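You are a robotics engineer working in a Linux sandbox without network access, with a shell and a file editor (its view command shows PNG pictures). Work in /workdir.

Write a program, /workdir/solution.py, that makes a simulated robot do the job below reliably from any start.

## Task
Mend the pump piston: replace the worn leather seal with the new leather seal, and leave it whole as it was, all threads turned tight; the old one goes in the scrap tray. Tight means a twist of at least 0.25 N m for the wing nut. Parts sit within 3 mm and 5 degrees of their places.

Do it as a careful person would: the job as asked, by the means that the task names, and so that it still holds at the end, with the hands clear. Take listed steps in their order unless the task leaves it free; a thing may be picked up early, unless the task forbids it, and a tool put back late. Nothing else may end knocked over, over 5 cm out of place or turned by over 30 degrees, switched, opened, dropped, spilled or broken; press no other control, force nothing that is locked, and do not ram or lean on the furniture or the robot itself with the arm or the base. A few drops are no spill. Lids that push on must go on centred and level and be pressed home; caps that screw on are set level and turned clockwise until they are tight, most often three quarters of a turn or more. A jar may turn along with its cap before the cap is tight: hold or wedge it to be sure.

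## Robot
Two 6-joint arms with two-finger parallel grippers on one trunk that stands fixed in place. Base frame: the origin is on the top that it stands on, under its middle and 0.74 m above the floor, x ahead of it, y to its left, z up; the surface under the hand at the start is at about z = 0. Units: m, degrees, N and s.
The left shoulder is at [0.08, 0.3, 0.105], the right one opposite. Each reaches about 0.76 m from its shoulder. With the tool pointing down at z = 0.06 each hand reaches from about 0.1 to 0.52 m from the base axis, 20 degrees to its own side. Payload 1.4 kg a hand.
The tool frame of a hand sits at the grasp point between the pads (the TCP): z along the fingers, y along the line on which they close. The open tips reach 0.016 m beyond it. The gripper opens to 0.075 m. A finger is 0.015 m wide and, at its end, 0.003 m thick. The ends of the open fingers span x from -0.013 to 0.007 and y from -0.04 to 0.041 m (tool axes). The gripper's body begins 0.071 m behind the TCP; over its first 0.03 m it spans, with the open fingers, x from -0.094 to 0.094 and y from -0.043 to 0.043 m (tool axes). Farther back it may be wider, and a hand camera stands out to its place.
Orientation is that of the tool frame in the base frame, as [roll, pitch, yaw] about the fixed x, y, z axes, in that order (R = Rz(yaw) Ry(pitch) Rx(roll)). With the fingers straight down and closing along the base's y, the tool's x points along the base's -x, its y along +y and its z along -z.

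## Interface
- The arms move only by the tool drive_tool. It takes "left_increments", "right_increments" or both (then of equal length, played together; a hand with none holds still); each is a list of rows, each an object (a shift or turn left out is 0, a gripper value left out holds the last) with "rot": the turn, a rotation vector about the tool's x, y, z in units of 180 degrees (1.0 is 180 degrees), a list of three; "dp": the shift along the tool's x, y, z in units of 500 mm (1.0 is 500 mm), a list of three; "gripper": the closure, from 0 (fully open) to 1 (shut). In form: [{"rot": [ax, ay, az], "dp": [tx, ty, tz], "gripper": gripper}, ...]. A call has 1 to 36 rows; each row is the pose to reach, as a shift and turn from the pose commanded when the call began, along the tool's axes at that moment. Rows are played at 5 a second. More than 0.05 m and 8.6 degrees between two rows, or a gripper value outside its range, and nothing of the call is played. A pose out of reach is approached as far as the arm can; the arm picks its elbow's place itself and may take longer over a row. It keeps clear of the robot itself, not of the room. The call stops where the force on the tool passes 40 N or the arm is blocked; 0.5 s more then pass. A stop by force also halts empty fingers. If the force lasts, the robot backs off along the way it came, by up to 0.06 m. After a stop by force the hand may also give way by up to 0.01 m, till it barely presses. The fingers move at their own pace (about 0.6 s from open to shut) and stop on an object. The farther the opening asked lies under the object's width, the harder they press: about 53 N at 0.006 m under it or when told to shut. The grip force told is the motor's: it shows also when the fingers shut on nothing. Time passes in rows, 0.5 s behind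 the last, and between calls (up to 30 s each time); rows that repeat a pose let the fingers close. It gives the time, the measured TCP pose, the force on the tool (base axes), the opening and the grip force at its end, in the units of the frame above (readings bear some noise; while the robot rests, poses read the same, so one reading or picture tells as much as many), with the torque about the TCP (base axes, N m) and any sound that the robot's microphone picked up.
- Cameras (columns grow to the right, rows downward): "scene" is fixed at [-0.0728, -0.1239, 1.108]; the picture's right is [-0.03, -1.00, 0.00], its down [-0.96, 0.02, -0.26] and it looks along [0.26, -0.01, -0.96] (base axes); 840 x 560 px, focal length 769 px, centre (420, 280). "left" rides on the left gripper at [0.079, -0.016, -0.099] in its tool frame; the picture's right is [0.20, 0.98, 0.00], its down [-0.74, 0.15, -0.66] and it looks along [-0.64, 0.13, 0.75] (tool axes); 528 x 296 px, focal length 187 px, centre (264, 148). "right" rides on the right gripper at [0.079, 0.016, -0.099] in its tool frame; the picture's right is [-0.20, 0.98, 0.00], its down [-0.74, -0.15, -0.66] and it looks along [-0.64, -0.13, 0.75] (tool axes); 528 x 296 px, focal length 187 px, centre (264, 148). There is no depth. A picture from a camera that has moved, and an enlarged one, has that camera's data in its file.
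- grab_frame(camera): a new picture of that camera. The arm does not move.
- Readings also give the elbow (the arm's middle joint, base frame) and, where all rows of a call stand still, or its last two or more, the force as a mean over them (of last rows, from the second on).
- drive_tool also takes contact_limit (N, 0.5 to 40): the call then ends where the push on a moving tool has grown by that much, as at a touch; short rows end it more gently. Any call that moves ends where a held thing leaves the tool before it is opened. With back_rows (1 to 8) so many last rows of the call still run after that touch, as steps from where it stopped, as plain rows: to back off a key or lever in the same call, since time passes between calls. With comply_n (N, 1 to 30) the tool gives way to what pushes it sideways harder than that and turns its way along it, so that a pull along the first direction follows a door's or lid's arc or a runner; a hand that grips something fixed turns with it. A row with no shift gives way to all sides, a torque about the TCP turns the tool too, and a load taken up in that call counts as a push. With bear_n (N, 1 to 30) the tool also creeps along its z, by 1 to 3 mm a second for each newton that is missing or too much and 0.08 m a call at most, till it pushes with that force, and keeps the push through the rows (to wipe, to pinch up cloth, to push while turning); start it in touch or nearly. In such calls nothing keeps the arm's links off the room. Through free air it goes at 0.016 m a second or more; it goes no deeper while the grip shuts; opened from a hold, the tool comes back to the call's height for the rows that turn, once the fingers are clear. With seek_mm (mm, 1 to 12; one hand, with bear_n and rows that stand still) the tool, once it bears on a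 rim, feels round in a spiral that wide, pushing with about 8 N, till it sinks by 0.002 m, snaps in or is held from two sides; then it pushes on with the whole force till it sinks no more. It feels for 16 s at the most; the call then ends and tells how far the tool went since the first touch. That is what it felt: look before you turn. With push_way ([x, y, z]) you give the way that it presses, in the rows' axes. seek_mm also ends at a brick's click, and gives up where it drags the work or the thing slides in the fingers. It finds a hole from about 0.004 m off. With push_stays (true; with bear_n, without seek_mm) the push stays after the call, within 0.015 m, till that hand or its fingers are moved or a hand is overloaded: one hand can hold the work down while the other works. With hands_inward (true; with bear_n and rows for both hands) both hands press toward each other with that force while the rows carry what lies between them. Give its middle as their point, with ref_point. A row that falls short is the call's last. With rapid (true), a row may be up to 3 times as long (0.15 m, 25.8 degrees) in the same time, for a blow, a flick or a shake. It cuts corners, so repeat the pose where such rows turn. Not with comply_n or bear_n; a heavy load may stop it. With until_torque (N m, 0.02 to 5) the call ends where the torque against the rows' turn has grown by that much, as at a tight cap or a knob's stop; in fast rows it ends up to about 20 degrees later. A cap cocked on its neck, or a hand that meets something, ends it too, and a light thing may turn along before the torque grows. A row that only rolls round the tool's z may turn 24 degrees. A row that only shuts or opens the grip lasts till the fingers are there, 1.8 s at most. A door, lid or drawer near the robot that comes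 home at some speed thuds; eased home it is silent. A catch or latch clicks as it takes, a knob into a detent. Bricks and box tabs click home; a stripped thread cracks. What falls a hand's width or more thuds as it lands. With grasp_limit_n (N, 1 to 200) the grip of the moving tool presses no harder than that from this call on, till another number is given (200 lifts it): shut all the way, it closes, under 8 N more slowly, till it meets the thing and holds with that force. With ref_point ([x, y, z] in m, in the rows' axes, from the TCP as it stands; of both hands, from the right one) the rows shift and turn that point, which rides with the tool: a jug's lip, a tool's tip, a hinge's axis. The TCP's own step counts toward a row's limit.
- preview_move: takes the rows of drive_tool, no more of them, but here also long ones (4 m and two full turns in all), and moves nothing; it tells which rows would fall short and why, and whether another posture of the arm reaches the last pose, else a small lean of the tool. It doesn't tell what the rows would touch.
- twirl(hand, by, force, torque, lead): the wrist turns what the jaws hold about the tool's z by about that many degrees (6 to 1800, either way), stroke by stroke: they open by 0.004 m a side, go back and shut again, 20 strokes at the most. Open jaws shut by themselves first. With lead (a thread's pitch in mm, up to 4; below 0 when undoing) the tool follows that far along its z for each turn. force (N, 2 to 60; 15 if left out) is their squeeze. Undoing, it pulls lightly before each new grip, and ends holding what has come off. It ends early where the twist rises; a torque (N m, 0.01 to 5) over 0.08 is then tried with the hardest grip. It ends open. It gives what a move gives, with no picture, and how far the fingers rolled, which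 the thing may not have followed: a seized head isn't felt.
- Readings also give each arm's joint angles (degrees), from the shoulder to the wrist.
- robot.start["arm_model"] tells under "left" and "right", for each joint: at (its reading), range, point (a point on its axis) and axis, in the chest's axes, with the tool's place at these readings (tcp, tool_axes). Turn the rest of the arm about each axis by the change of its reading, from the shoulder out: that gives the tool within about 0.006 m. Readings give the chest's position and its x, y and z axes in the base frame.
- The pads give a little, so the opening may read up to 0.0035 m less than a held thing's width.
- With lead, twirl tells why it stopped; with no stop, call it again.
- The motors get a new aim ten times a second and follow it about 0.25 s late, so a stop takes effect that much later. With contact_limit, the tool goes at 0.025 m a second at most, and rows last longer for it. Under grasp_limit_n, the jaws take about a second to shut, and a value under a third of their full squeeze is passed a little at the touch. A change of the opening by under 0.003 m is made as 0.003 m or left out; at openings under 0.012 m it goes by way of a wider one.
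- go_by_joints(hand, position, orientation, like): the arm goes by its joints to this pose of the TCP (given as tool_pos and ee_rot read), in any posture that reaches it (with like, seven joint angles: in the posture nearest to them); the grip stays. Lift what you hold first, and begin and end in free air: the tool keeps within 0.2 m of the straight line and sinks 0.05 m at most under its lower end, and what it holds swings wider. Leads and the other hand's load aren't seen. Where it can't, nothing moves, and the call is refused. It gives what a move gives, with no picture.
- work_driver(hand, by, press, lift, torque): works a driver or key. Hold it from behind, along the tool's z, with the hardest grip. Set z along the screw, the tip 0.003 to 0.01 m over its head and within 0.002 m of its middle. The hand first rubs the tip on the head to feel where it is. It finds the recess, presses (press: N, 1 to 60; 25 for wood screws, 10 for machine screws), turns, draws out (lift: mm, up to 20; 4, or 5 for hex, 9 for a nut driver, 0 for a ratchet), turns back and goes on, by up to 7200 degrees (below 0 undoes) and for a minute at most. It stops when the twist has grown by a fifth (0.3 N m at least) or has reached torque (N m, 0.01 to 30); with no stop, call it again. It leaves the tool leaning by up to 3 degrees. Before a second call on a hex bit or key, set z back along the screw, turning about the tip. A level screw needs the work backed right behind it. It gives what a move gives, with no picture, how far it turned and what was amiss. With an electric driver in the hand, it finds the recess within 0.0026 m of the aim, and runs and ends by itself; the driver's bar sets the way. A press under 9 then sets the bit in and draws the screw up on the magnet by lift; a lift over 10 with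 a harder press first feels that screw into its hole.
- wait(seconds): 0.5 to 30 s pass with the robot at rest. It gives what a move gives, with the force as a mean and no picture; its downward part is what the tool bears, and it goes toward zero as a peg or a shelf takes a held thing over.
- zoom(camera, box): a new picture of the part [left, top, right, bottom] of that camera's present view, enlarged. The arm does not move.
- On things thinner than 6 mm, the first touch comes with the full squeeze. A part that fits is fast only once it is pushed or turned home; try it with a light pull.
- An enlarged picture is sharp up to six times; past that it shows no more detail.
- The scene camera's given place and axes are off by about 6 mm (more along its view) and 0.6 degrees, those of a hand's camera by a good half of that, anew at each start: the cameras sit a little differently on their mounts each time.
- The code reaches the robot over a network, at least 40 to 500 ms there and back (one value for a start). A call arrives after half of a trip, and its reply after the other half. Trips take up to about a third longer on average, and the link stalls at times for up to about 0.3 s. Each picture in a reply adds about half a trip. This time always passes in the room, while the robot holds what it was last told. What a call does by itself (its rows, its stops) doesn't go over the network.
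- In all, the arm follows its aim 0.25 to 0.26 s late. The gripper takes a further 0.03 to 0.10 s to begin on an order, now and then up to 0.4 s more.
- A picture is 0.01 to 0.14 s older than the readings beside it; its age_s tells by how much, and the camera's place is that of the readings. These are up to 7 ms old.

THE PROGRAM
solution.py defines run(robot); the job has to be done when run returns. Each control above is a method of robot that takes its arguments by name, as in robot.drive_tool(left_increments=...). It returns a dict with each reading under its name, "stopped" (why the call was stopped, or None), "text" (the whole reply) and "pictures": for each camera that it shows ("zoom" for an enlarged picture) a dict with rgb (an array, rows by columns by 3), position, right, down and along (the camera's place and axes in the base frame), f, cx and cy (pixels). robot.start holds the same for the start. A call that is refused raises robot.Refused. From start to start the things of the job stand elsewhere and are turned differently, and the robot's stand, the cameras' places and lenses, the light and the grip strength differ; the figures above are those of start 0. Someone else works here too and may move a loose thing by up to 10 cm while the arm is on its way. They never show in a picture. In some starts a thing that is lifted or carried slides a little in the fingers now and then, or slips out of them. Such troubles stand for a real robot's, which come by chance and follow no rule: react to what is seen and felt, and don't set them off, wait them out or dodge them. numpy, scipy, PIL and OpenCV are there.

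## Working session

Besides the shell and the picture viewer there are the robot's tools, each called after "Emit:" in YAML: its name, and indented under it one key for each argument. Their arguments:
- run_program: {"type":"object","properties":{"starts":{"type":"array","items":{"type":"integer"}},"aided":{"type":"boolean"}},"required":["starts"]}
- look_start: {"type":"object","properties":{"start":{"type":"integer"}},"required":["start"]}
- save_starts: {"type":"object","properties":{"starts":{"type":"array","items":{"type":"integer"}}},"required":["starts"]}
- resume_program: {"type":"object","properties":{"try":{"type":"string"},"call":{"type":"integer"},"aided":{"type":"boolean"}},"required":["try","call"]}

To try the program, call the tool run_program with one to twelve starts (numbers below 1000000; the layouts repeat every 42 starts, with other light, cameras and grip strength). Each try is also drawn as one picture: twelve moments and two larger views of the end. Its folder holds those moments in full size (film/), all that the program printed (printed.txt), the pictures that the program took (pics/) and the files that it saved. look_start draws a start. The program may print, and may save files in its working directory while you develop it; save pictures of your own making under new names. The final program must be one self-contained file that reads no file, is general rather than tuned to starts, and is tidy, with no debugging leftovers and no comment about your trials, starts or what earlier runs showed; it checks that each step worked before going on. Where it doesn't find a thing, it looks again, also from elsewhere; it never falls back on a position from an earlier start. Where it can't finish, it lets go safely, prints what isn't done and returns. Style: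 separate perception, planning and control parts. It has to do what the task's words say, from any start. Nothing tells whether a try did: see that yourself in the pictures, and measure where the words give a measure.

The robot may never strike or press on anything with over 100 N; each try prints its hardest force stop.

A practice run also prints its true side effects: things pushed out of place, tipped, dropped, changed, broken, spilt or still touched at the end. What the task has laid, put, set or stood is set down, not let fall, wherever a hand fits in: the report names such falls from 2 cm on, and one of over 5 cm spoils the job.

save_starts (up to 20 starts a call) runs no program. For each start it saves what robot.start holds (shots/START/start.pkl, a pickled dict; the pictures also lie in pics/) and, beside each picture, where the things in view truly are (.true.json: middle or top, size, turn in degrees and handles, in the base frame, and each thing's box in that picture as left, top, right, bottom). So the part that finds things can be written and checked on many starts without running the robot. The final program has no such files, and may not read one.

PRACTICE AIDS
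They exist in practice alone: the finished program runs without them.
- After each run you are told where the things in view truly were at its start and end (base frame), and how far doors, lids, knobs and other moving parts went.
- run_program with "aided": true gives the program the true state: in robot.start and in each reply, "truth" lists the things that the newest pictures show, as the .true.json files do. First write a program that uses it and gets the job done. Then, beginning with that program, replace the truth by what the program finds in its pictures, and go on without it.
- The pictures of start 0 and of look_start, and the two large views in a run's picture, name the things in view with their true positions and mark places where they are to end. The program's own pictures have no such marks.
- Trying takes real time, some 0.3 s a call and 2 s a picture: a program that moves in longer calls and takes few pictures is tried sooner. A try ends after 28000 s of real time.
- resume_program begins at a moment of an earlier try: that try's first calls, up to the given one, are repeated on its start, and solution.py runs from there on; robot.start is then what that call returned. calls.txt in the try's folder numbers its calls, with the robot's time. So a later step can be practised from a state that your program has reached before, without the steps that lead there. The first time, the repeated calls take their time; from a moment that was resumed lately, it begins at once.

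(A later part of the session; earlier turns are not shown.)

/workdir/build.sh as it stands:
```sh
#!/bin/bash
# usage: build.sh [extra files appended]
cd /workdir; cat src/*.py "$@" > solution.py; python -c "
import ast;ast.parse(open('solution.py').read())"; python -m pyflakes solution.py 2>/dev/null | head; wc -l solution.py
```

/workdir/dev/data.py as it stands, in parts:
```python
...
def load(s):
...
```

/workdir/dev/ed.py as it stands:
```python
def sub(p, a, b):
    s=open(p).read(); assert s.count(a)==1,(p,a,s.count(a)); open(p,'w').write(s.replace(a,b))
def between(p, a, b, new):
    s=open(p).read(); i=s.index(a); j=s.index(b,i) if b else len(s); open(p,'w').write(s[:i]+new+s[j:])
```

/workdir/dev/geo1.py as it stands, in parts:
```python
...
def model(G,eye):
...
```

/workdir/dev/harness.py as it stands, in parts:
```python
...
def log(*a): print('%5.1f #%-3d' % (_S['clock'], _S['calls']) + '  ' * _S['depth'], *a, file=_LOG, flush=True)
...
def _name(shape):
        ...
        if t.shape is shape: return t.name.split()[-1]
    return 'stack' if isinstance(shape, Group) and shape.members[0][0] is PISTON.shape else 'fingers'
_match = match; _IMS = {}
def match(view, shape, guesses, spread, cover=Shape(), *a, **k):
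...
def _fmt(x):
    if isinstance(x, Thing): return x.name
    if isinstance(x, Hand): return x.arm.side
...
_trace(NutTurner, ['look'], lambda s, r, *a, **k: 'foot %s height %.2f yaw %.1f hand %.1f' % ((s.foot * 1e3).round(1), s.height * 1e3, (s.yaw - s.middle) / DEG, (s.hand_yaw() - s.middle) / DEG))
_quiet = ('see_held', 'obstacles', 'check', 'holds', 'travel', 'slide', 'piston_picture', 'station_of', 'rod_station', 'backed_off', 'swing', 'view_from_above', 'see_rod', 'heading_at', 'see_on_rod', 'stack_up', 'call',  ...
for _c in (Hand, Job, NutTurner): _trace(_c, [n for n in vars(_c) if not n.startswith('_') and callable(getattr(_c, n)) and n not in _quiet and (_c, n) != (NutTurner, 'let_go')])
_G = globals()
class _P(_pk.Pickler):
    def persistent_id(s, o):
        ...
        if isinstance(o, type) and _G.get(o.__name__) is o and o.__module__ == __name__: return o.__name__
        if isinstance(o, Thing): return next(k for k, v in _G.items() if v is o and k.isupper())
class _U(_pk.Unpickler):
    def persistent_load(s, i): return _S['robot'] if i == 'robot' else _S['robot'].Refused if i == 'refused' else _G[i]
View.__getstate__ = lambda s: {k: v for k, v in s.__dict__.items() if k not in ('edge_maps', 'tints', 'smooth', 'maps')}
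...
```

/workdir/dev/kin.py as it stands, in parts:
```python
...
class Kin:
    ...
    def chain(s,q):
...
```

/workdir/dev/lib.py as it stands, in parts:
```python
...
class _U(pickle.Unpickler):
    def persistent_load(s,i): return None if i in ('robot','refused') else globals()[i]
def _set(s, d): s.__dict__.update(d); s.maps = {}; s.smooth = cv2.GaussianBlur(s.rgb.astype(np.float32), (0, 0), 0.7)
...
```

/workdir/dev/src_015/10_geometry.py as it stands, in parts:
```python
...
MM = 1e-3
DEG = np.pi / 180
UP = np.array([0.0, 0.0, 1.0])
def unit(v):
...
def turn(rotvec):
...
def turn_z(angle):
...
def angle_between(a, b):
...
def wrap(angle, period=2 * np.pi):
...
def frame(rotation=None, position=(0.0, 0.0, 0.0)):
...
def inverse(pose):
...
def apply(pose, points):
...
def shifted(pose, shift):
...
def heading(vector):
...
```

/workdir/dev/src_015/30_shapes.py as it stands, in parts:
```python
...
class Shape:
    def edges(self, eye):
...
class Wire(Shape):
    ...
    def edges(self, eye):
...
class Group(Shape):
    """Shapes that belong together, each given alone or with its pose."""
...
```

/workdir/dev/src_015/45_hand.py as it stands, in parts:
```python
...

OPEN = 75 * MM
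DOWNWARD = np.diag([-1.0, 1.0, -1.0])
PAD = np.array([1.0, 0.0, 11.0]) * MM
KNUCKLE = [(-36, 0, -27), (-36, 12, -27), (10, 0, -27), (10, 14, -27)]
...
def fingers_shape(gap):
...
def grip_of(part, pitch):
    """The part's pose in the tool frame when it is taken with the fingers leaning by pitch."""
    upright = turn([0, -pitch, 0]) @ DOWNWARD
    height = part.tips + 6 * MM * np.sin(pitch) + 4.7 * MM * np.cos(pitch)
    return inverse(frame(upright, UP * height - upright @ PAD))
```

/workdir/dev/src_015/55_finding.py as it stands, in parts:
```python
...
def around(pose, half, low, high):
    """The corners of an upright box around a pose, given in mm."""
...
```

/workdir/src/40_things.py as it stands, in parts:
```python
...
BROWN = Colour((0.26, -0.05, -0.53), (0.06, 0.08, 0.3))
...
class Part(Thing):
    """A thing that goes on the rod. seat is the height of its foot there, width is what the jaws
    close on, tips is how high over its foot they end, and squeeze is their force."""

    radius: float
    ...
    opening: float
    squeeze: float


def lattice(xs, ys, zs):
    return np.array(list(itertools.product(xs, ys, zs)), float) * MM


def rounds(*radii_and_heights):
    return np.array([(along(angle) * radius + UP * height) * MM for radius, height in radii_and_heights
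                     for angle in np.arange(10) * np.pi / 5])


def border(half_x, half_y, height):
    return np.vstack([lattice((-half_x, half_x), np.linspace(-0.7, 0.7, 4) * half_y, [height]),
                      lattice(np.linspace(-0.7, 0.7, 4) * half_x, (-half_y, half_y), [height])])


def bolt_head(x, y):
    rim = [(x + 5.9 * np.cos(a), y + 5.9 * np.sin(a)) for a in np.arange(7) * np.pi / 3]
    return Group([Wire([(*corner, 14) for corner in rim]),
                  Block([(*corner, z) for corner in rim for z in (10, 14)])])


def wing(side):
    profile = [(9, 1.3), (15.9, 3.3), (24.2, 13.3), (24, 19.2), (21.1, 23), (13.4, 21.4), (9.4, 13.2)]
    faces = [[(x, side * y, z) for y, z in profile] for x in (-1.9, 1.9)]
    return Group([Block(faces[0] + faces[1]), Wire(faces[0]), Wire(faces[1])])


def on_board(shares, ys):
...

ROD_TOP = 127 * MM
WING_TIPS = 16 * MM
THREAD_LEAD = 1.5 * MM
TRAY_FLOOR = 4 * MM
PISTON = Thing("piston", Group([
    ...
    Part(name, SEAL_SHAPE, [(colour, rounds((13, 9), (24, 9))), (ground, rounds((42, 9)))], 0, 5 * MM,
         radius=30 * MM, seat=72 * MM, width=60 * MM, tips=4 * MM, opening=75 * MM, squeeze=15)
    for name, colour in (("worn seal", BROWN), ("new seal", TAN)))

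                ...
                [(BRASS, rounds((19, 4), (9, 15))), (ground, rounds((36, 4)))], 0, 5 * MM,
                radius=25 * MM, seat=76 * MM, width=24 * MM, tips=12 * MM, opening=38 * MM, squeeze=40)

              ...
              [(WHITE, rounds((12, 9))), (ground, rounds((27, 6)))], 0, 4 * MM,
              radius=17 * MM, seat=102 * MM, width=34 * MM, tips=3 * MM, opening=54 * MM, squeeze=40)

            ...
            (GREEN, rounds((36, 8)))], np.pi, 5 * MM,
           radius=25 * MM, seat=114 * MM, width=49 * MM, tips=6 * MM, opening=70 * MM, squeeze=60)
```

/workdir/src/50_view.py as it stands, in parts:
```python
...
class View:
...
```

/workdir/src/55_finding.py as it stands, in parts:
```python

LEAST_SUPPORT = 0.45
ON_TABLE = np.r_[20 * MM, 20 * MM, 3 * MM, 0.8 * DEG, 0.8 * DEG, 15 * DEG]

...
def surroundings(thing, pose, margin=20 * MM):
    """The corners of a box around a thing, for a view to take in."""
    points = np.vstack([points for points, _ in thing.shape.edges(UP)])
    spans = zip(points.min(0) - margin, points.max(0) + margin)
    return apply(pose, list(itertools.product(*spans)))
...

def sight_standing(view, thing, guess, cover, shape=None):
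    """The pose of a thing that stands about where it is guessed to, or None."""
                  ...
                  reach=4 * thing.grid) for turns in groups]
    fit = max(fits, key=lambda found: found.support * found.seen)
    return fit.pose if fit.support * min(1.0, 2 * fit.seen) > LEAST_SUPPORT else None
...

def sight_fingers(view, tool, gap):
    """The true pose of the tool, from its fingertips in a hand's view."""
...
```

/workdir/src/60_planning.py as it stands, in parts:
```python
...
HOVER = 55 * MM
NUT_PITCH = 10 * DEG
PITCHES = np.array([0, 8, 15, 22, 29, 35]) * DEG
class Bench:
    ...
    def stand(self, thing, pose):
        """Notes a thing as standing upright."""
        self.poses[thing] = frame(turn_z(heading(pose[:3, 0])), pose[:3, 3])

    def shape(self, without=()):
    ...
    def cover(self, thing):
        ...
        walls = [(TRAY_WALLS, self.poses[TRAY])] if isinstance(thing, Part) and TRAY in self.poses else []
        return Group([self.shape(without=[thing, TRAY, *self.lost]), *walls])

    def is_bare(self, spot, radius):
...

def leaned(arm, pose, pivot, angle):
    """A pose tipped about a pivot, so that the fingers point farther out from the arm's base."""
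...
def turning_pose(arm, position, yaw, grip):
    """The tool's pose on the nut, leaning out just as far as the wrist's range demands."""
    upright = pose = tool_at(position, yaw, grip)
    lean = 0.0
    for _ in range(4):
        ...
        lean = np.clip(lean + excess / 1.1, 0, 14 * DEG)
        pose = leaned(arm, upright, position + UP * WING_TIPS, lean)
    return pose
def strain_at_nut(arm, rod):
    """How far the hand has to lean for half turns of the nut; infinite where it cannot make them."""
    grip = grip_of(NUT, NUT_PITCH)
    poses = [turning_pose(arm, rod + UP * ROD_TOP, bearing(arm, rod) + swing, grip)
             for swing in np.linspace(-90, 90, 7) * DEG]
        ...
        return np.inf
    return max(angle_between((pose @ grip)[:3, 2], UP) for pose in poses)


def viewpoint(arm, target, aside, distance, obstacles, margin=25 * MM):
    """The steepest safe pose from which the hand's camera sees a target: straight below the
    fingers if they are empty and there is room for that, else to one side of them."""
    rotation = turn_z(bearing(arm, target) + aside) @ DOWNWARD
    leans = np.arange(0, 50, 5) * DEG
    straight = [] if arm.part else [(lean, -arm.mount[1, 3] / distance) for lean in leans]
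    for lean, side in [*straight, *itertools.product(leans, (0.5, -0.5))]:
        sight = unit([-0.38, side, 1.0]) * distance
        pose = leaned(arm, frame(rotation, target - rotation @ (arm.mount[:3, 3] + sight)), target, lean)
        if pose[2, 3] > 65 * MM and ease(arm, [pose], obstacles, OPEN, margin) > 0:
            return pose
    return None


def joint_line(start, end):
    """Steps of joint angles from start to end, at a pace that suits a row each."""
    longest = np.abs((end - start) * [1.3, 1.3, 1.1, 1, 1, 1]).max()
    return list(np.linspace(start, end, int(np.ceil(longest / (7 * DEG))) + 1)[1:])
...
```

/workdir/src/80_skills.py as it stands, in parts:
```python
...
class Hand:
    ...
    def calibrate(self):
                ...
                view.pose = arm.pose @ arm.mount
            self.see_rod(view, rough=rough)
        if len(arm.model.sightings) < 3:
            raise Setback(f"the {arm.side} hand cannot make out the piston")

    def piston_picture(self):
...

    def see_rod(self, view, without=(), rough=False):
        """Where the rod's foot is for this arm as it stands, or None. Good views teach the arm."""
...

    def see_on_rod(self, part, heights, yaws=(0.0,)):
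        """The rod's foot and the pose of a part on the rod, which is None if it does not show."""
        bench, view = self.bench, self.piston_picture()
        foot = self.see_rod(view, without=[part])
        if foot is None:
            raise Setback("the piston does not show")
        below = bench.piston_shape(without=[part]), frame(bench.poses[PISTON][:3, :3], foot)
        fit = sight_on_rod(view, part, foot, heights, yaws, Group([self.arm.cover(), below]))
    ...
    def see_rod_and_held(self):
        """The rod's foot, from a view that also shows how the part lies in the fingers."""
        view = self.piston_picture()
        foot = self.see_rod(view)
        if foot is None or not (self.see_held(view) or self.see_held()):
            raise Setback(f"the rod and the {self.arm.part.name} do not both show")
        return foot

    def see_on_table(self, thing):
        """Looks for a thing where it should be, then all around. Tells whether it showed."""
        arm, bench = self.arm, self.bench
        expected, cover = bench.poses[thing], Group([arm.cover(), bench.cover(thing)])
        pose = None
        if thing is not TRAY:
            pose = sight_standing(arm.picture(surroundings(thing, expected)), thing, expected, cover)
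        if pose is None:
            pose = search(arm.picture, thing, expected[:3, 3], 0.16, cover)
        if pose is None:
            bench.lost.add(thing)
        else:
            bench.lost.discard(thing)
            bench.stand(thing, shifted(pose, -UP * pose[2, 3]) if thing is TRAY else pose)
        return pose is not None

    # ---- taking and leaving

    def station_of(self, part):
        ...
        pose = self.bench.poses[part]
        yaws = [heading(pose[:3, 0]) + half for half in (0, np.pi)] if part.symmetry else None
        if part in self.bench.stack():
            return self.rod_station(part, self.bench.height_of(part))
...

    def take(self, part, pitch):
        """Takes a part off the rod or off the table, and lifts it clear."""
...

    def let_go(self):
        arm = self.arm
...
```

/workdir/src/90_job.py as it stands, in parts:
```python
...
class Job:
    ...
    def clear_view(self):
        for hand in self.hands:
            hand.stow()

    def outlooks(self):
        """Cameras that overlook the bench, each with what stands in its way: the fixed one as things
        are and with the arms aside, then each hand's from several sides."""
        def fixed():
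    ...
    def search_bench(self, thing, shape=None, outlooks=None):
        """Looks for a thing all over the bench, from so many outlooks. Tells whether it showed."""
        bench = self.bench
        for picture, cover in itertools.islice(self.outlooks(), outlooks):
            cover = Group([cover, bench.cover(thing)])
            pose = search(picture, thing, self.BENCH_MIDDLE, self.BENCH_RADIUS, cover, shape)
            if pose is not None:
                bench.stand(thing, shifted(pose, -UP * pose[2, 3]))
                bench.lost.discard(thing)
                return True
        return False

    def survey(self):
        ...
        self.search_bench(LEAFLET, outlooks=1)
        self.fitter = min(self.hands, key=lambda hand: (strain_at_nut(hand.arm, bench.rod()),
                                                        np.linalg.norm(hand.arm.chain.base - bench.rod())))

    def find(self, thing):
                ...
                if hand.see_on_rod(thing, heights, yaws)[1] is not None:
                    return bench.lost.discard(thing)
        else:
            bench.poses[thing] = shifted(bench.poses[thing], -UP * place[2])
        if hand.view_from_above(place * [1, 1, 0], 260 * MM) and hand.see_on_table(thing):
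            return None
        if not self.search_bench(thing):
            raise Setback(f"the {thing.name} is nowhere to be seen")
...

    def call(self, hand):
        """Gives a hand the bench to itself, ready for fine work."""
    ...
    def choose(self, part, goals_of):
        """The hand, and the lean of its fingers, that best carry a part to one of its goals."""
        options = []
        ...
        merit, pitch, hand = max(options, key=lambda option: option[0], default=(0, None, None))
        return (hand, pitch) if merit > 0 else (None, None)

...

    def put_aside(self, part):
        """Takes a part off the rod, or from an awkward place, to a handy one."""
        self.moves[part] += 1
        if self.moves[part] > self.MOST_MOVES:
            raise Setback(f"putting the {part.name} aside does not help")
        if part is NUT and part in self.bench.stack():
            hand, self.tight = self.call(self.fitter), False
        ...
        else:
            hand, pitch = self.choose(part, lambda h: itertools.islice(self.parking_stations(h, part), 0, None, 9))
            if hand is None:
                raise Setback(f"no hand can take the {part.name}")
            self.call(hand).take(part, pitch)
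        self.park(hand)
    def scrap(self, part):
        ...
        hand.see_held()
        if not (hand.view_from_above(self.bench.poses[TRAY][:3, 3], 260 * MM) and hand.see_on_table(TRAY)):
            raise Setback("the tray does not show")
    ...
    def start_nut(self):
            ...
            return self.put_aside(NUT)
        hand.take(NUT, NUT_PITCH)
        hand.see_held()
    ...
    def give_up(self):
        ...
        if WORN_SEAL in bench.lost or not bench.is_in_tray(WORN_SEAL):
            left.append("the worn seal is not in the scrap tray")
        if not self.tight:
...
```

```bash
cd /workdir && python - <<'E'
import sys; sys.path.insert(0,'dev')
from ed import *
between('src/60_planning.py','def viewpoint(','def joint_line','''def viewpoint(arm, target, aside, distance, obstacles, margin=25 * MM):
    """The steepest safe pose from which the hand's camera sees a target: straight below the
    fingers if they are empty and there is room for that, else to one side of them."""
    rotation = turn_z(bearing(arm, target) + aside) @ DOWNWARD
    offset = arm.mount[:3, 3]
    leans, own_side = np.arange(0, 50, 5) * DEG, np.sign(offset[1])
    below = [] if arm.part else [(lean, (-0.38, -offset[1] / distance, 1)) for lean in leans]
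    beside = itertools.product(leans, [(-0.55, 0.55 * own_side, 1), (-0.38, -0.85 * own_side, 1)])
    for lean, sight in [*below, *beside]:
        upright = frame(rotation, target - rotation @ (offset + unit(sight) * distance))
        pose = leaned(arm, upright, target, lean)
        if pose[2, 3] > 65 * MM and ease(arm, [pose], obstacles, OPEN, margin) > 0:
            return pose
    return None


''')
sub('src/90_job.py','[TRAY][:3, 3], 260 * MM)','[TRAY][:3, 3], 300 * MM)')
sub('src/55_finding.py','key=lambda found: found.support * found.seen)','key=lambda found: found.support ** 2 * found.seen)')
E
cd dev; cat > t.py <<'E'
from lib import *
import time
class R: 
    Refused=Exception
for s in (0,4,26,12,5,1,21):
    st,T=load(s); r=R(); r.start=st
    job=Job(r); b=job.bench
    p=T['piston body']
    b.poses[PISTON]=frame(turn_z(np.radians(p['yaw']+90)),p['centre'][:2]+[0])
    for part in Job.OLD_STACK: b.poses[part]=shifted(b.poses[PISTON],UP*part.seat)
    for n,t in (('scrap tray',TRAY),('leaflet',LEAFLET)): b.poses[t]=frame(turn_z(np.radians(T[n]['yaw']+90)),T[n]['centre'][:2]+[0])
    for h in job.hands:
        if np.linalg.norm((b.rod()-h.arm.chain.base)[:2])>0.47: continue
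        arm=h.arm
        def seen(pose,shape,at,cover):
            if pose is None: return ' .  '
            v=copy.copy(arm.camera.whole); v.pose=pose@arm.mount
            return '%.2f'%edges_in_sight(v,shape,at,cover(pose))[2]
        a=[seen(viewpoint(arm,b.rod(60*MM),a*DEG,d*MM,h.obstacles()),b.piston_shape(),b.poses[PISTON],lambda p:Group([(fingers_shape(OPEN),p)])) for a,d in Hand.CALIBRATION_VIEWS]
        arm.part=WORN_SEAL; grip=grip_of(WORN_SEAL,15*DEG)
        t=[seen(viewpoint(arm,b.poses[TRAY][:3,3],a*DEG,0.3,h.obstacles()),TRAY.shape,b.poses[TRAY],lambda p:Group([(fingers_shape(0.06),p),(SEAL_SHAPE,p@grip),b.cover(TRAY)])) for a in (0,30,-30)]
        print(s,arm.side[0],*a,'| tray',*t)
E
python t.py; cd ..; dev/lg.sh 020_start27 "put_aside follower" 60 150 | grep -v "match stack" | head -64
```

```text
0 r 1.00 0.97 0.97 1.00 1.00 0.97 1.00 1.00 0.92 0.99 | tray 1.00 1.00 1.00
4 r 1.00 0.99 0.97 1.00 0.99 1.00 1.00 1.00 0.95 0.99 | tray 1.00 1.00 1.00
26 r 1.00 0.99 0.96 1.00 1.00 1.00 1.00 1.00 0.92 0.99 | tray 1.00 1.00 1.00
12 r 1.00 0.98 0.96 1.00 1.00 0.98 1.00 1.00 0.92 0.94 | tray 1.00 1.00 1.00
5 l 0.99 1.00 0.96 1.00 0.95 0.94 1.00 1.00 0.97  .   | tray  .    .   1.00
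5 r 0.99 1.00 1.00 0.97 1.00 0.94 1.00 1.00 0.99 0.99 | tray 1.00 1.00 1.00
1 l 1.00 1.00 0.97 1.00 0.97 0.96 1.00 1.00 0.95 1.00 | tray  .    .   1.00
1 r 0.99 0.95 1.00 0.97 1.00 0.94 1.00 1.00 0.99 0.98 | tray 1.00 1.00 1.00
21 l 1.00 1.00 0.97 0.96 0.98 0.98 1.00 1.00 0.94 0.92 | tray 1.00 1.00 1.00
228.2 #125 put_aside follower
228.2 #125 choose follower .
228.2 #125 -> (left 0.262)
228.2 #125 take follower 0.262
238.9 #126 glide l n6 err [-1.4 -2.1 1] at [285 73 159] F[1 -1 0] Tz 0.01 gap 37.5/0
238.9 #126 close_on follower [297.3 64.1 76] -0.782 [5.7 0 28.5]
241.0 #127 glide l n5 err [-0.7 -0.1 2.4] at [295 65 113] F[1 1 0] Tz -0.09 gap 37.5/0
245.7 #131 glide l n2 err [-0.1 0.3 2.4] at [297 65 107] F[-2 1 0] Tz -0.01 gap 37.5/0
247.1 #132 glide l n2 err [-0.2 -0.2 2.2] at [296 65 107] F[-0 -0 1] Tz 0.02 gap 37.5/0
248.6 #133 glide l n2 err [-0.1 -0.4 1.5] at [296 65 106] F[0 -1 1] Tz 0.01 gap 37.5/0
250.8 #134 shut F[1 -1 0] Tz 0.00 gap 23.2/34
250.8 #134 lift 0.135
253.1 #135 glide l n6 err [-0.8 1.4 -2.3] at [295 65 173] F[-2 1 -3] Tz 0.00 gap 23.2/34
253.1 #135 park left
253.1 #136 match follower pic 136 sup 0.86 seen 0.86 at [295.6 64.5 142.6] d [0.2 -0.2 -0.1 -0.1 0.1 -0]
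253.1 #136 see_held True grip [6 0 30] tilt 0.5 at [295.6 64.5 142.6]
253.1 #136 set_down St[177 -36 0]
255.3 #137 !! drive_tool heard: thud | stopped in row 4 (left hand): the held thing left the tool; the commanded pose is now the measured one
255.3 #137 glide l n6 err [89.5 66.5 94] at [266 32 165] F[0 0 2] Tz -0.01 gap 0.0/44
255.3 #137 SETBACK in set_down the follower left the fingers
255.3 #137 retreat
259.5 #140 glide l n5 err [-0.1 -0.2 -1.3] at [257 46 216] F[-0 0 0] Tz 0.00 gap 25.1/0
259.5 #140 find follower
262.1 #141 glide l n7 err [-0.5 1.2 0.4] at [226 87 122] F[0 -2 0] Tz 0.00 gap 74.7/0
262.1 #141 see_on_table follower
262.1 #142 match follower pic 142 sup 0.20 seen 0.43 at [274.4 27 0.4] d [6.1 -2.2 0.4 0.1 -0 0]
262.1 #144 match follower pic 144 sup 0.91 seen 0.41 at [225 134.2 0.7] d [-8.3 5 0.7 -0.2 0.3 -0]
262.1 #144 -> True
262.1 #144 scrap worn seal
262.1 #144 choose worn seal .
262.1 #144 -> (right 0.262)
271.4 #145 glide l n24 err [0.2 -1.8 0.2] at [80 491 222] F[2 -2 -2] Tz 0.10 gap 74.7/0
271.4 #145 calibrate
278.7 #147 glide r n26 err [-3.5 2.2 3.1] at [265 19 206] F[-0 -0 -0] Tz 0.02 gap 75.0/0
278.7 #148 match fingers pic 148 sup 1.00 seen 1.00 at [260.2 16.9 208.9] d [-2.1 0 0.5 0 0 -0]
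282.0 #149 glide r n7 err [-0.1 -1.7 2.3] at [282 20 193] F[2 3 3] Tz -0.08 gap 75.0/0
285.3 #151 glide r n6 err [0.4 -2.8 -1.7] at [290 45 166] F[-1 -3 -3] Tz -0.06 gap 75.0/0
292.3 #153 glide r n23 err [-0.9 0.4 -4.2] at [284 49 164] F[-1 -1 -3] Tz 0.06 gap 75.0/0
295.3 #155 glide r n6 err [1.9 0.4 -2.3] at [272 34 180] F[3 4 3] Tz -0.02 gap 75.0/0
298.5 #157 glide r n6 err [-0.3 -0.7 2.9] at [281 37 168] F[-2 -2 -1] Tz -0.05 gap 75.0/0
298.5 #158 take worn seal 0.262
300.3 #159 glide r n1 err [0.5 -1.6 0.7] at [289 49 147] F[-0 1 1] Tz -0.05 gap 75.0/0
300.3 #159 close_on worn seal [297.3 64.1 72] 0.993 [3.6 0 20.7]
302.4 #160 glide r n5 err [-1 -1.9 1.2] at [295 61 100] F[0 -2 -0] Tz 0.01 gap 75.0/0
304.9 #162 glide r n2 err [-0.1 -0.2 -3.2] at [297 62 90] F[3 4 1] Tz 0.02 gap 75.0/0
306.6 #163 shut F[-1 -2 0] Tz -0.03 gap 60.1/14
306.6 #163 lift 0.135
309.0 #164 glide r n7 err [1.1 2.3 3.5] at [298 65 166] F[1 2 1] Tz 0.00 gap 60.1/15
309.0 #165 match seal pic 165 sup 0.72 seen 1.00 at [298.5 64.9 148.7] d [-0.7 -1.5 0.2 -2.6 1.7 -0]
309.0 #165 see_held True grip [4.3 -0.2 16.9] tilt 2.1 at [298.5 64.9 148.7]
313.2 #166 glide r n11 err [0.1 -1.7 -4.1] at [363 -332 120] F[1 -0 -1] Tz 0.01 gap 60.1/14
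313.2 #166 see_on_table scrap tray
313.2 #168 match tray pic 168 sup 0.89 seen 0.71 at [316.2 -208.6 -3.6] d [-5.6 -8.3 -3.6 -0.4 0.5 -0.1]
313.2 #168 match tray pic 168 sup 0.73 seen 0.62 at [303.6 -201.2 -0.1] d [-18.1 -0.9 -0.1 -0.2 0.5 -0.1]
313.2 #168 -> True
313.2 #168 set_down St[316 -209 4]
316.7 #169 glide r n6 err [-2.1 -1.7 1.3] at [313 -211 73] F[1 -0 1] Tz 0.02 gap 60.1/15
316.7 #170 match seal pic 170 sup 0.73 seen 1.00 at [314 -210.4 55.4] d [-0.1 -0 0.1 -0 0 0]
316.7 #170 see_held True grip [4.3 -0.2 16.8] tilt 0.5 at [314 -210.4 55.4]
316.7 #170 lower [316.2 -208.6 4] 0.343
```

```bash
cd /workdir && for s in 24 32; do awk '{ if ($3 ~ /^(survey|put_aside|scrap|fit|start_nut|tighten|inspect|find)$/ && $0 ~ /#[0-9]+ {1,3}[a-z]/) printf "%s %s %s | ", $1,$3,$NF } END {print ""}' runs/020_start$s/log.txt; done; grep "trim False" runs/020_start24/log.txt | sed 's/  */ /g' | head; grep -c "trim" runs/020_start24/log.txt;  grep "look foot" runs/020_start24/log.txt | awk '{for(i=1;i<=NF;i++) if($i=="height") printf "%s:%s ", $1,$(i+1)} END {print ""}'; grep -h -A14 " wrench" runs/020_start{24,22,30}/log.txt | grep "wrench\|->\|withdraw\|height" | sed 's/  */ /g' | cut -c1-100 | head -30; cat runs/020_start24/calls.txt | head -5
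```

```text
0.0 survey survey | 21.9 put_aside nut | 221.5 put_aside spacer | 257.8 put_aside follower | 285.0 scrap seal | 354.8 fit seal | 406.5 fit follower | 441.8 fit spacer | 484.6 start_nut start_nut | 526.5 tighten tighten | 933.7 inspect inspect | 
0.0 survey survey | 19.3 put_aside nut | 185.6 put_aside spacer | 213.3 put_aside follower | 238.5 scrap seal | 296.4 fit seal | 339.6 fit follower | 373.4 fit spacer | 404.2 start_nut start_nut | 439.4 tighten tighten | 624.3 inspect inspect | 
40
62.2:113.96 65.4:114.03 76.9:114.10 88.5:114.88 98.7:115.60 109.9:116.36 121.2:117.05 131.3:117.85 142.7:118.75 152.7:119.50 162.7:120.26 172.8:120.95 182.9:121.71 195.8:122.54 532.6:123.12 535.9:122.44 549.6:121.68 562.9:120.79 573.4:120.20 583.7:119.41 594.2:118.71 604.6:117.82 615.1:117.04 625.6:116.31 653.3:115.44 766.2:114.79 879.3:114.02 930.6:114.42 
657.9 #336 wrench 0.600
761.9 #407 -> False
766.2 #410 look foot [308.4 69.3 -0. ] height 114.79 yaw 84.3 hand 83.5
772.5 #413 wrench 0.600
874.9 #483 -> False
879.3 #486 look foot [308.1 69.4 -0.3] height 114.02 yaw 84.2 hand 83.9
884.7 #489 wrench 0.600
928.3 #519 -> True
928.3 #519 withdraw
930.6 #522 look foot [307.6 69.6 0.1] height 114.42 yaw 12.9 hand 11.6
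933.7 #523 -> True
559.9 #293 wrench 0.600
569.6 #301 -> True
569.6 #301 withdraw
571.5 #304 look foot [ 198.4 -176.2 0.1] height 114.14 yaw 12.3 hand 9.2
574.1 #305 -> True
617.8 #364 wrench 0.600
709.3 #438 -> False
713.2 #441 look foot [309.3 -25.6 -0.1] height 114.56 yaw 85.4 hand 84.8
719.5 #444 wrench 0.600
750.1 #469 -> True
750.1 #469 withdraw
752.0 #472 look foot [309.1 -24.8 -0.1] height 113.94 yaw 13.1 hand 12.4
754.2 #473 -> True
1 0.2 s grab_frame
2 1.8 s zoom
3 3.1 s grab_frame
4 4.0 s zoom
5 4.8 s grab_frame
```

```bash
cd /workdir && cp -r src dev/src_020 && python - <<'E'
import sys; sys.path.insert(0,'dev')
from ed import *
# ---- things
sub('src/40_things.py','''    close on, tips is how high over its foot they end, and squeeze is their force."""
''','''    close on, tips is how high over its foot they end, and squeeze is their force. waist is the
    height at which it is widest, and rests are the tilts, in degrees, at which it lies if it topples."""
''')
sub('src/40_things.py','''    squeeze: float

''','''    squeeze: float
    waist: float
    rests: tuple


@dataclass(eq=False)
class Toppled(Part):
    """A part that lies tilted on the table, as a thing of its own. lie is the part's pose in it."""

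    part: Part
    tilt: int
    lie: np.ndarray


def edge_points(thing):
    return np.vstack([points for points, _ in thing.shape.edges(UP)])


@cache
def toppled(part, tilt):
    """A part tilted about its y axis. It is gripped along that axis, across its waist."""
    lie = frame(turn([0, tilt * DEG, 0])) @ frame(None, -UP * part.waist)
    height = -apply(lie, edge_points(part))[:, 2].min()
    lie = shifted(lie, UP * height)
    changes = dict(shape=Group([(part.shape, lie)]), symmetry=2 * np.pi if tilt % 180 else part.symmetry,
                   width=2 * part.radius, tips=max(height - 7 * MM, 2 * MM), opening=OPEN)
    return Toppled(**(vars(part) | changes), part=part, tilt=tilt, lie=lie)

''')
sub('src/40_things.py','opening=75 * MM, squeeze=15)\n    for name, colour in (("worn seal", BROWN), ("new seal", TAN)))','opening=OPEN, squeeze=15,\n         waist=10 * MM, rests=rests)\n    for name, colour, rests in (("worn seal", BROWN, ()), ("new seal", TAN, (85, 180))))')
sub('src/40_things.py','opening=38 * MM, squeeze=40)','opening=38 * MM, squeeze=40,\n                waist=3.5 * MM, rests=(122, 180))')
sub('src/40_things.py','opening=54 * MM, squeeze=40)','opening=54 * MM, squeeze=40,\n              waist=6 * MM, rests=(90,))')
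sub('src/40_things.py','opening=70 * MM, squeeze=60)','opening=70 * MM, squeeze=60,\n           waist=16 * MM, rests=(90, 126))')
sub('src/40_things.py','ROD_TOP = 127 * MM\nWING_TIPS = 16 * MM\n','OPEN = 75 * MM\nROD_TOP = 127 * MM\n')
sub('src/45_hand.py','OPEN = 75 * MM\n','')
for f in ('src/60_planning.py','src/85_nut.py'):
    s=open(f).read().replace('WING_TIPS','NUT.waist'); open(f,'w').write(s)
# ---- finding
sub('src/55_finding.py','''    points = np.vstack([points for points, _ in thing.shape.edges(UP)])
''','''    points = edge_points(thing)
''')
between('src/55_finding.py','def sight_standing(','def sight_fingers','''def fit_on_table(view, thing, guess, cover, shape=None):
    """How well a thing shows about where it is guessed to rest, and its pose there."""
    if thing is TRAY:
        view, groups = view.reds(), [range(-20, 21, 5), range(70, 111, 5)]
    elif isinstance(thing, Part):
        groups = [range(0, int(thing.symmetry / DEG) or 1, 10)]
    else:
        groups = [range(-20, 21, 5)]
    fits = [match(view, shape or thing.shape, turned(guess, turns), spread_of(thing, ON_TABLE), cover,
                  reach=4 * thing.grid) for turns in groups]
    fit = max(fits, key=lambda found: found.support ** 2 * found.seen)
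    return fit.support * min(1.0, 2 * fit.seen), fit.pose


def sight_on_table(view, thing, guess, cover, shape=None):
    """A thing, or the toppled form in which it shows clearly better, with its pose; or None."""
    merit, pose = fit_on_table(view, thing, guess, cover, shape)
    sightings = [(merit, thing, pose)]
    if isinstance(thing, Part) and merit < CLEAR_SUPPORT:
        for form in (toppled(thing, tilt) for tilt in thing.rests):
            merit, pose = fit_on_table(view, form, guess, cover)
            sightings.append((merit - 0.1, form, pose))
    merit, form, pose = max(sightings, key=lambda sighting: sighting[0])
    return (form, pose) if merit > LEAST_SUPPORT else None


def search(picture, thing, centre, radius, cover, shape=None):
    """Looks for a thing's colours around centre, then closely for its shape. Gives what it sights.

    picture gives a view, enlarged onto some points if it is given any."""
    for guess in sweep(picture(), thing, centre, radius, cover):
        sighting = sight_on_table(picture(surroundings(thing, guess, 30 * MM)), thing, guess, cover, shape)
        if sighting:
            return sighting
    return None


''')
sub('src/55_finding.py','LEAST_SUPPORT = 0.45\n','LEAST_SUPPORT, CLEAR_SUPPORT = 0.45, 0.75\n')
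sub('src/40_things.py','''def edge_points(thing):''','''def upright(thing):
    return thing.part if isinstance(thing, Toppled) else thing


def edge_points(thing):''')
sub('src/45_hand.py','''    upright = turn([0, -pitch, 0]) @ DOWNWARD
    height = part.tips + 6 * MM * np.sin(pitch) + 4.7 * MM * np.cos(pitch)
    return inverse(frame(upright, UP * height - upright @ PAD))''','''    rotation = turn([0, -pitch, 0]) @ DOWNWARD
    height = part.tips + 6 * MM * abs(np.sin(pitch)) + 4.7 * MM * np.cos(pitch)
    return inverse(frame(rotation, UP * height - rotation @ PAD))''')
# ---- planning
sub('src/60_planning.py','''        """Notes a thing as standing upright."""
        self.poses[thing] = frame(turn_z(heading(pose[:3, 0])), pose[:3, 3])
''','''        """Notes a thing as resting level, in place of whatever was known of it."""
        for known in [known for known in self.poses if upright(known) is upright(thing)]:
            del self.poses[known]
            self.lost.discard(known)
        self.poses[thing] = frame(turn_z(heading(pose[:3, 0])), pose[:3, 3])
''')
sub('src/60_planning.py','''        return Group([self.shape(without=[thing, TRAY, *self.lost]), *walls])
''','''        carried = self.stack() if thing is PISTON and PISTON in self.poses else []
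        return Group([self.shape(without=[thing, TRAY, *carried, *self.lost]), *walls])
''')
sub('src/60_planning.py','''    upright = pose = tool_at(position, yaw, grip)
''','''    level = pose = tool_at(position, yaw, grip)
''')
sub('src/60_planning.py','leaned(arm, upright, position + UP','leaned(arm, level, position + UP')
sub('src/60_planning.py','''        upright = frame(rotation, target - rotation @ (offset + unit(sight) * distance))
        pose = leaned(arm, upright, target, lean)
''','''        pose = frame(rotation, target - rotation @ (offset + unit(sight) * distance))
        pose = leaned(arm, pose, target, lean)
''')
sub('src/60_planning.py','''def leaned(arm''','''def righting_grips(part):
    """Grips on a toppled part, each with the angle by which the hand can then turn it up before it
    leans too near the table; the most useful first."""
    for swing in range(70, 0, -10):
        yield swing, grip_of(part, (40 - swing) * DEG)
        yield swing, grip_of(part, (swing - 30) * DEG) @ frame(turn_z(np.pi))


def leaned(arm''')
# ---- skills
sub('src/80_skills.py','''            self.see_rod(view, rough=rough)
        if len(arm.model.sightings) < 3:
            raise Setback(f"the {arm.side} hand cannot make out the piston")
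''','''            self.locate_rod(view, rough=rough)
        if len(arm.model.sightings) < 3:
            self.bench.lost.add(PISTON)
            raise Setback(f"the {arm.side} hand cannot make out the piston")
''')
sub('src/80_skills.py','    def see_rod(self, view, without=(), rough=False):','    def locate_rod(self, view, without=(), rough=False):')
sub('src/80_skills.py','''    def see_on_rod(self''','''    def see_rod(self, without=()):
        """A new view of the piston, and the rod's foot in it."""
        for _ in range(2):
            view = self.piston_picture()
            foot = self.locate_rod(view, without)
            if foot is not None:
                return view, foot
        self.bench.lost.add(PISTON)
        raise Setback("the piston is not where it was")

    def see_on_rod(self''')
sub('src/80_skills.py','''        bench, view = self.bench, self.piston_picture()
        foot = self.see_rod(view, without=[part])
        if foot is None:
            raise Setback("the piston does not show")
''','''        bench = self.bench
        view, foot = self.see_rod(without=[part])
''')
sub('src/80_skills.py','''        view = self.piston_picture()
        foot = self.see_rod(view)
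        if foot is None or not (self.see_held(view) or self.see_held()):
            raise Setback(f"the rod and the {self.arm.part.name} do not both show")
''','''        view, foot = self.see_rod()
        if not (self.see_held(view) or self.see_held()):
            raise Setback(f"the {self.arm.part.name} does not show in the fingers")
''')
between('src/80_skills.py','    def see_on_table(','    # ---- taking','''    def see_on_table(self, thing):
        """Looks for a thing where it should be, then all around. Gives the form in which it shows."""
        arm, bench, sought = self.arm, self.bench, upright(thing)
        expected, cover = bench.poses[thing], Group([arm.cover(), bench.cover(thing)])
        sighting = None
        if thing is not TRAY:
            sighting = sight_on_table(arm.picture(surroundings(thing, expected)), sought, expected, cover)
        sighting = sighting or search(arm.picture, sought, expected[:3, 3], 0.16, cover)
        if sighting is None:
            return bench.lost.add(thing)
        form, pose = sighting
        bench.stand(form, shifted(pose, -UP * pose[2, 3]) if thing is TRAY else pose)
        return form

''')
sub('src/80_skills.py','''        yaws = [heading(pose[:3, 0]) + half for half in (0, np.pi)] if part.symmetry else None
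''','''        yaws = list(heading(pose[:3, 0]) + np.arange(0, 2 * np.pi, part.symmetry)) if part.symmetry else None
''')
between('src/80_skills.py','    def take(','    def let_go','''    def take(self, part, grip):
        """Takes a part off the rod or off the table, and lifts it clear."""
        for _ in range(4):
            station = self.station_of(part)
            position, yaw = station.position, self.heading_at(part, grip, station)
            self.travel(self.backed_off(tool_at(position, yaw, grip)), part.opening)
            if part in self.bench.stack():
                position = self.see_rod()[1] + UP * self.bench.height_of(part)
            elif self.see_on_table(part) is part:
                position = self.bench.poses[part][:3, 3]
                if part.symmetry:
                    yaw += wrap(heading(self.bench.poses[part][:3, 0]) - yaw, part.symmetry)
            else:
                raise Setback(f"the {part.name} is not as it was")
            if np.linalg.norm(position - station.position) < 12 * MM:
                break
        self.close_on(part, position, yaw, grip)
        self.lift(position[2] + station.rise)

''')
# ---- job
sub('src/90_job.py','''            pose = search(picture, thing, self.BENCH_MIDDLE, self.BENCH_RADIUS, cover, shape)
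            if pose is not None:
                bench.stand(thing, shifted(pose, -UP * pose[2, 3]))
                bench.lost.discard(thing)
                return True
''','''            sighting = search(picture, upright(thing), self.BENCH_MIDDLE, self.BENCH_RADIUS, cover, shape)
            if sighting:
                form, pose = sighting
                bench.stand(form, shifted(pose, -UP * pose[2, 3]))
                return True
''')
sub('src/90_job.py','''        self.fitter = min(self.hands, key=lambda hand: (strain_at_nut(hand.arm, bench.rod()),
                                                        np.linalg.norm(hand.arm.chain.base - bench.rod())))
''','''        self.fitter = self.best_at_nut()

    def find_piston(self):
        """Finds the piston anew, with what is on it. The hands will have to learn their errors again."""
        bench = self.bench
        before, stack = bench.poses[PISTON], bench.stack()
        if not self.search_bench(PISTON, bench.piston_shape()):
            raise Setback("the piston is nowhere to be seen")
        for part in stack:
            bench.poses[part] = bench.poses[PISTON] @ inverse(before) @ bench.poses[part]
        for hand in self.hands:
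            hand.arm.model.sightings.clear()
        self.fitter = self.best_at_nut()
''')
sub('src/90_job.py','''                    return bench.lost.discard(thing)
''','''                    return
''')
sub('src/90_job.py','''hand.see_on_table(thing):
            return None
''','''hand.see_on_table(thing):
            return
''')
sub('src/90_job.py','''    def call(self, hand):''','''    def best_at_nut(self):
        rod = self.bench.rod()
        return min(self.hands, key=lambda hand: (strain_at_nut(hand.arm, rod),
                                                 np.linalg.norm(hand.arm.chain.base - rod)))

    def call(self, hand):''')
sub('src/90_job.py','''        """The hand, and the lean of its fingers, that best carry a part to one of its goals."""''','''        """The hand and the grip that best carry a part to one of its goals."""''')
sub('src/90_job.py','return (hand, pitch) if merit > 0 else','return (hand, grip_of(part, pitch)) if merit > 0 else')
s=open('src/90_job.py').read()
s=s.replace('hand, pitch = self.choose','hand, grip = self.choose').replace('.take(part, pitch)','.take(part, grip)').replace('grip_of(NUT, NUT_PITCH)','NUT_GRIP').replace('hand.take(NUT, NUT_PITCH)','hand.take(NUT, NUT_GRIP)')
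open('src/90_job.py','w').write(s)
sub('src/85_nut.py','grip_of(NUT, NUT_PITCH)','NUT_GRIP')
sub('src/60_planning.py','NUT_PITCH = 10 * DEG','NUT_GRIP = grip_of(NUT, 10 * DEG)')
sub('src/60_planning.py','''    grip = grip_of(NUT, NUT_PITCH)
    poses = [turning_pose(arm, rod + UP * ROD_TOP, bearing(arm, rod) + swing, grip)''','''    poses = [turning_pose(arm, rod + UP * ROD_TOP, bearing(arm, rod) + swing, NUT_GRIP)''')
sub('src/60_planning.py','(pose @ grip)[:3, 2], UP) for pose in poses)','(pose @ NUT_GRIP)[:3, 2], UP) for pose in poses)')
sub('src/90_job.py','''    def put_aside(self, part):
        """Takes a part off the rod, or from an awkward place, to a handy one."""
        self.moves[part] += 1
        if self.moves[part] > self.MOST_MOVES:
            raise Setback(f"putting the {part.name} aside does not help")
''','''    def count_move(self, part):
        self.moves[part.name] += 1
        if self.moves[part.name] > self.MOST_MOVES:
            raise Setback(f"moving the {part.name} about does not help")

    def stand_up(self, lying):
        """Turns a toppled part as far upright as a hand can, and sets it down to settle on its foot."""
        self.count_move(lying)
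        hands = sorted(self.hands, key=lambda hand: -steadiness(hand.arm, self.bench.poses[lying][:3, 3]))
        for (swing, grip), hand in itertools.product(righting_grips(lying), hands):
            if best_yaw(hand.arm, lying, grip, hand.station_of(lying))[0] > 0.15:
                self.call(hand).take(lying, grip)
                arm = hand.arm
                arm.part = toppled(lying.part, lying.tilt - swing)
                arm.grip = arm.grip @ lying.lie @ inverse(arm.part.lie)
                return self.park(hand)
        raise Setback(f"no hand can take the toppled {lying.name}")

    def put_aside(self, part):
        """Takes a part off the rod, or from an awkward place, to a handy one."""
        self.count_move(part)
''')
sub('src/90_job.py','''        for hand in self.hands:
            if hand.arm.part:
                return self.park, (hand,)
        if bench.lost:
            return self.find, (next(iter(bench.lost)),)
''','''        if PISTON in bench.lost:
            return self.find_piston, ()
        for hand in self.hands:
            if hand.arm.part:
                return self.park, (hand,)
        if bench.lost:
            return self.find, (next(iter(bench.lost)),)
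        for thing in bench.poses:
            if isinstance(thing, Toppled):
                return self.stand_up, (thing,)
''')
# ---- harness
sub('dev/harness.py',"        if isinstance(o, Thing): return next(","        if isinstance(o, Toppled): return (s.persistent_id(o.part), o.tilt)\n        if isinstance(o, Thing): return next(")
sub('dev/harness.py',"if i == 'refused' else _G[i]","if i == 'refused' else toppled(_G[i[0]], i[1]) if isinstance(i, tuple) else _G[i]")
sub('dev/lib.py',"else globals()[i]","else toppled(globals()[i[0]],i[1]) if isinstance(i,tuple) else globals()[i]")
sub('dev/harness.py',"    return 'stack' if","    if isinstance(shape, Group) and len(shape.members) == 1 and shape.members[0][0] is not PISTON.shape: return _name(shape.members[0][0]) + '@%.0f' % (angle_between(shape.members[0][1][:3, 2], UP) / DEG)\n    return 'stack' if")
sub('dev/harness.py',"    if isinstance(x, Thing): return x.name","    if isinstance(x, Thing): return x.name + ('@%d' % x.tilt if isinstance(x, Toppled) else '')")
sub('dev/harness.py',"'note_turn')","'note_turn', 'locate_rod', 'count_move', 'best_at_nut')")
sub('dev/harness.py',"_quiet = (","""_wrench = NutTurner.wrench
def _w(s, twist):
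    seq, play = [], s.arm.play
    def p(*a, **k):
        r = play(*a, **k); seq.append('%.0f:%.2f' % ((s.hand_yaw() - s.middle) / DEG, -s.arm.pose[:3, 2] @ s.arm.reading('ft_torque'))); return r
    s.arm.play = p
    try: return _wrench(s, twist)
    finally: del s.arm.play; log('twists', *seq[:3], '..', *seq[3:][-12:])
NutTurner.wrench = _w
_quiet = (""")
E
./build.sh dev/harness.py; cat dev/x2.py | head -30; grep -n "upright" src/*.py | cut -c1-140
```

```text
2265 solution.py
def experiment(job, robot):
    for h in job.hands: h.arm.readings = robot.start; h.arm.command = None
    hand = job.fitter; arm = hand.arm
    t = NutTurner(hand, -1); t.height = 116 * MM; t.yaw = t.hand_yaw()
    try: t.look([t.height], [t.yaw])
    except Setback: pass
    arm.shut(200)
    def show(tag):
        log(tag, 'cmd %.1f hand %.1f' % ((yaw - t.middle) / DEG, (t.hand_yaw() - t.middle) / DEG), _ft(arm), 'T', arm.reading('ft_torque'))
    yaw = t.hand_yaw()
    for i in range(70):
        yaw -= (10 if i < 5 else 2.5) * DEG
        q = arm.solve(t.pose_at(yaw))
        st = arm.play([q, q, q]); show('in')
        tw = abs(arm.reading('ft_torque')[2])
        if i % 4 == 0 or tw > 0.4:
            y0 = t.yaw; t.yaw = t.hand_yaw()
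            try: t.look([t.height], [t.yaw + k * DEG for k in (0, 5, 10, 15)])
            except Setback: pass
        if st or not hand.holds(NUT) or tw > 1.3: break
    arm.relax(); show('relaxed')
    arm.set_gap(OPEN)
    t.look([t.height], [t.hand_yaw() + k * DEG for k in range(0, 60, 10)])
    t.seize(); arm.shut(200); yaw = t.hand_yaw()
    for i in range(22):
        yaw += 2 * DEG
        q = arm.solve(t.pose_at(yaw))
        st = arm.play([q, q, q]); show('out')
        if st or not hand.holds(NUT): break
    arm.set_gap(OPEN)
src/30_shapes.py:51:    """An upright ring or cylinder, whose radii are smaller by taper at its foot."""
src/40_things.py:71:def upright(thing):
src/60_planning.py:49:        for known in [known for known in self.poses if upright(known) is upright(thing)]:
src/80_skills.py:183:        arm, bench, sought = self.arm, self.bench, upright(thing)
src/90_job.py:56:            sighting = search(picture, upright(thing), self.BENCH_MIDDLE, self.BENCH_RADIUS, cover, shape)
src/90_job.py:167:        """Turns a toppled part as far upright as a hand can, and sets it down to settle on its foot."""
```

```bash
cd /workdir && cat > dev/x3.py <<'E'
def _topple(job, part, by, pitch):
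    form = next(t for t in job.bench.poses if upright(t) is part)
    tilt = getattr(form, 'tilt', 0); lie = getattr(form, 'lie', np.eye(4))
    hand = job.call(job.fitter); arm = hand.arm
    hand.take(form, grip_of(form, pitch * DEG))
    arm.part = toppled(part, tilt + by); arm.grip = arm.grip @ lie @ inverse(arm.part.lie)
    arm.part.width = form.width
    job.attempt(job.park, hand)
    arm_part = toppled(part, tilt + by); arm_part.width = 2 * part.radius
def _settle(job):
    job.moves.clear()
    for _ in range(6):
        step = job.next_step()
        if step[0].__name__ != 'g' or not (job.bench.lost or any(isinstance(t, Toppled) for t in job.bench.poses) or any(h.arm.part for h in job.hands)): break
        if not job.attempt(step[0], *step[1]):
            for h in job.hands:
                if not h.stowed: job.attempt(h.retreat)
    log('STATE', [_fmt(t) for t in job.bench.poses])
def experiment(job, robot):
    for h in job.hands: h.arm.readings = robot.start; h.arm.command = None
    log('TOPPLE follower'); _topple(job, FOLLOWER, -80, -32); _settle(job)
    log('TOPPLE nut'); _topple(job, NUT, -70, -28); _settle(job)
    log('TOPPLE spacer'); _topple(job, SPACER, -75, -30); _settle(job)
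E
./build.sh dev/harness.py dev/x3.py; grep -n " scrap worn" runs/020_start32/log.txt; ls runs/020_start32/state*; sed -n 125,140p runs/020_start32/calls.txt
```

```text
2288 solution.py
234:238.5 #137 scrap worn seal
runs/020_start32/state000.pkl
runs/020_start32/state015.pkl
runs/020_start32/state110.pkl
runs/020_start32/state123.pkl
runs/020_start32/state137.pkl
runs/020_start32/state169.pkl
runs/020_start32/state201.pkl
runs/020_start32/state227.pkl
runs/020_start32/state252.pkl
runs/020_start32/state276.pkl
runs/020_start32/state352.pkl
runs/020_start32/state357.pkl
125 221.1 s drive_tool
126 222.1 s drive_tool
127 223.5 s drive_tool
128 224.9 s drive_tool
129 227.0 s drive_tool
130 229.2 s drive_tool
131 229.3 s zoom
132 232.9 s drive_tool
133 233.0 s zoom
134 235.4 s drive_tool
135 236.4 s drive_tool
136 238.5 s drive_tool
137 238.6 s zoom
138 244.6 s drive_tool
139 245.5 s go_by_joints
140 251.7 s drive_tool
```

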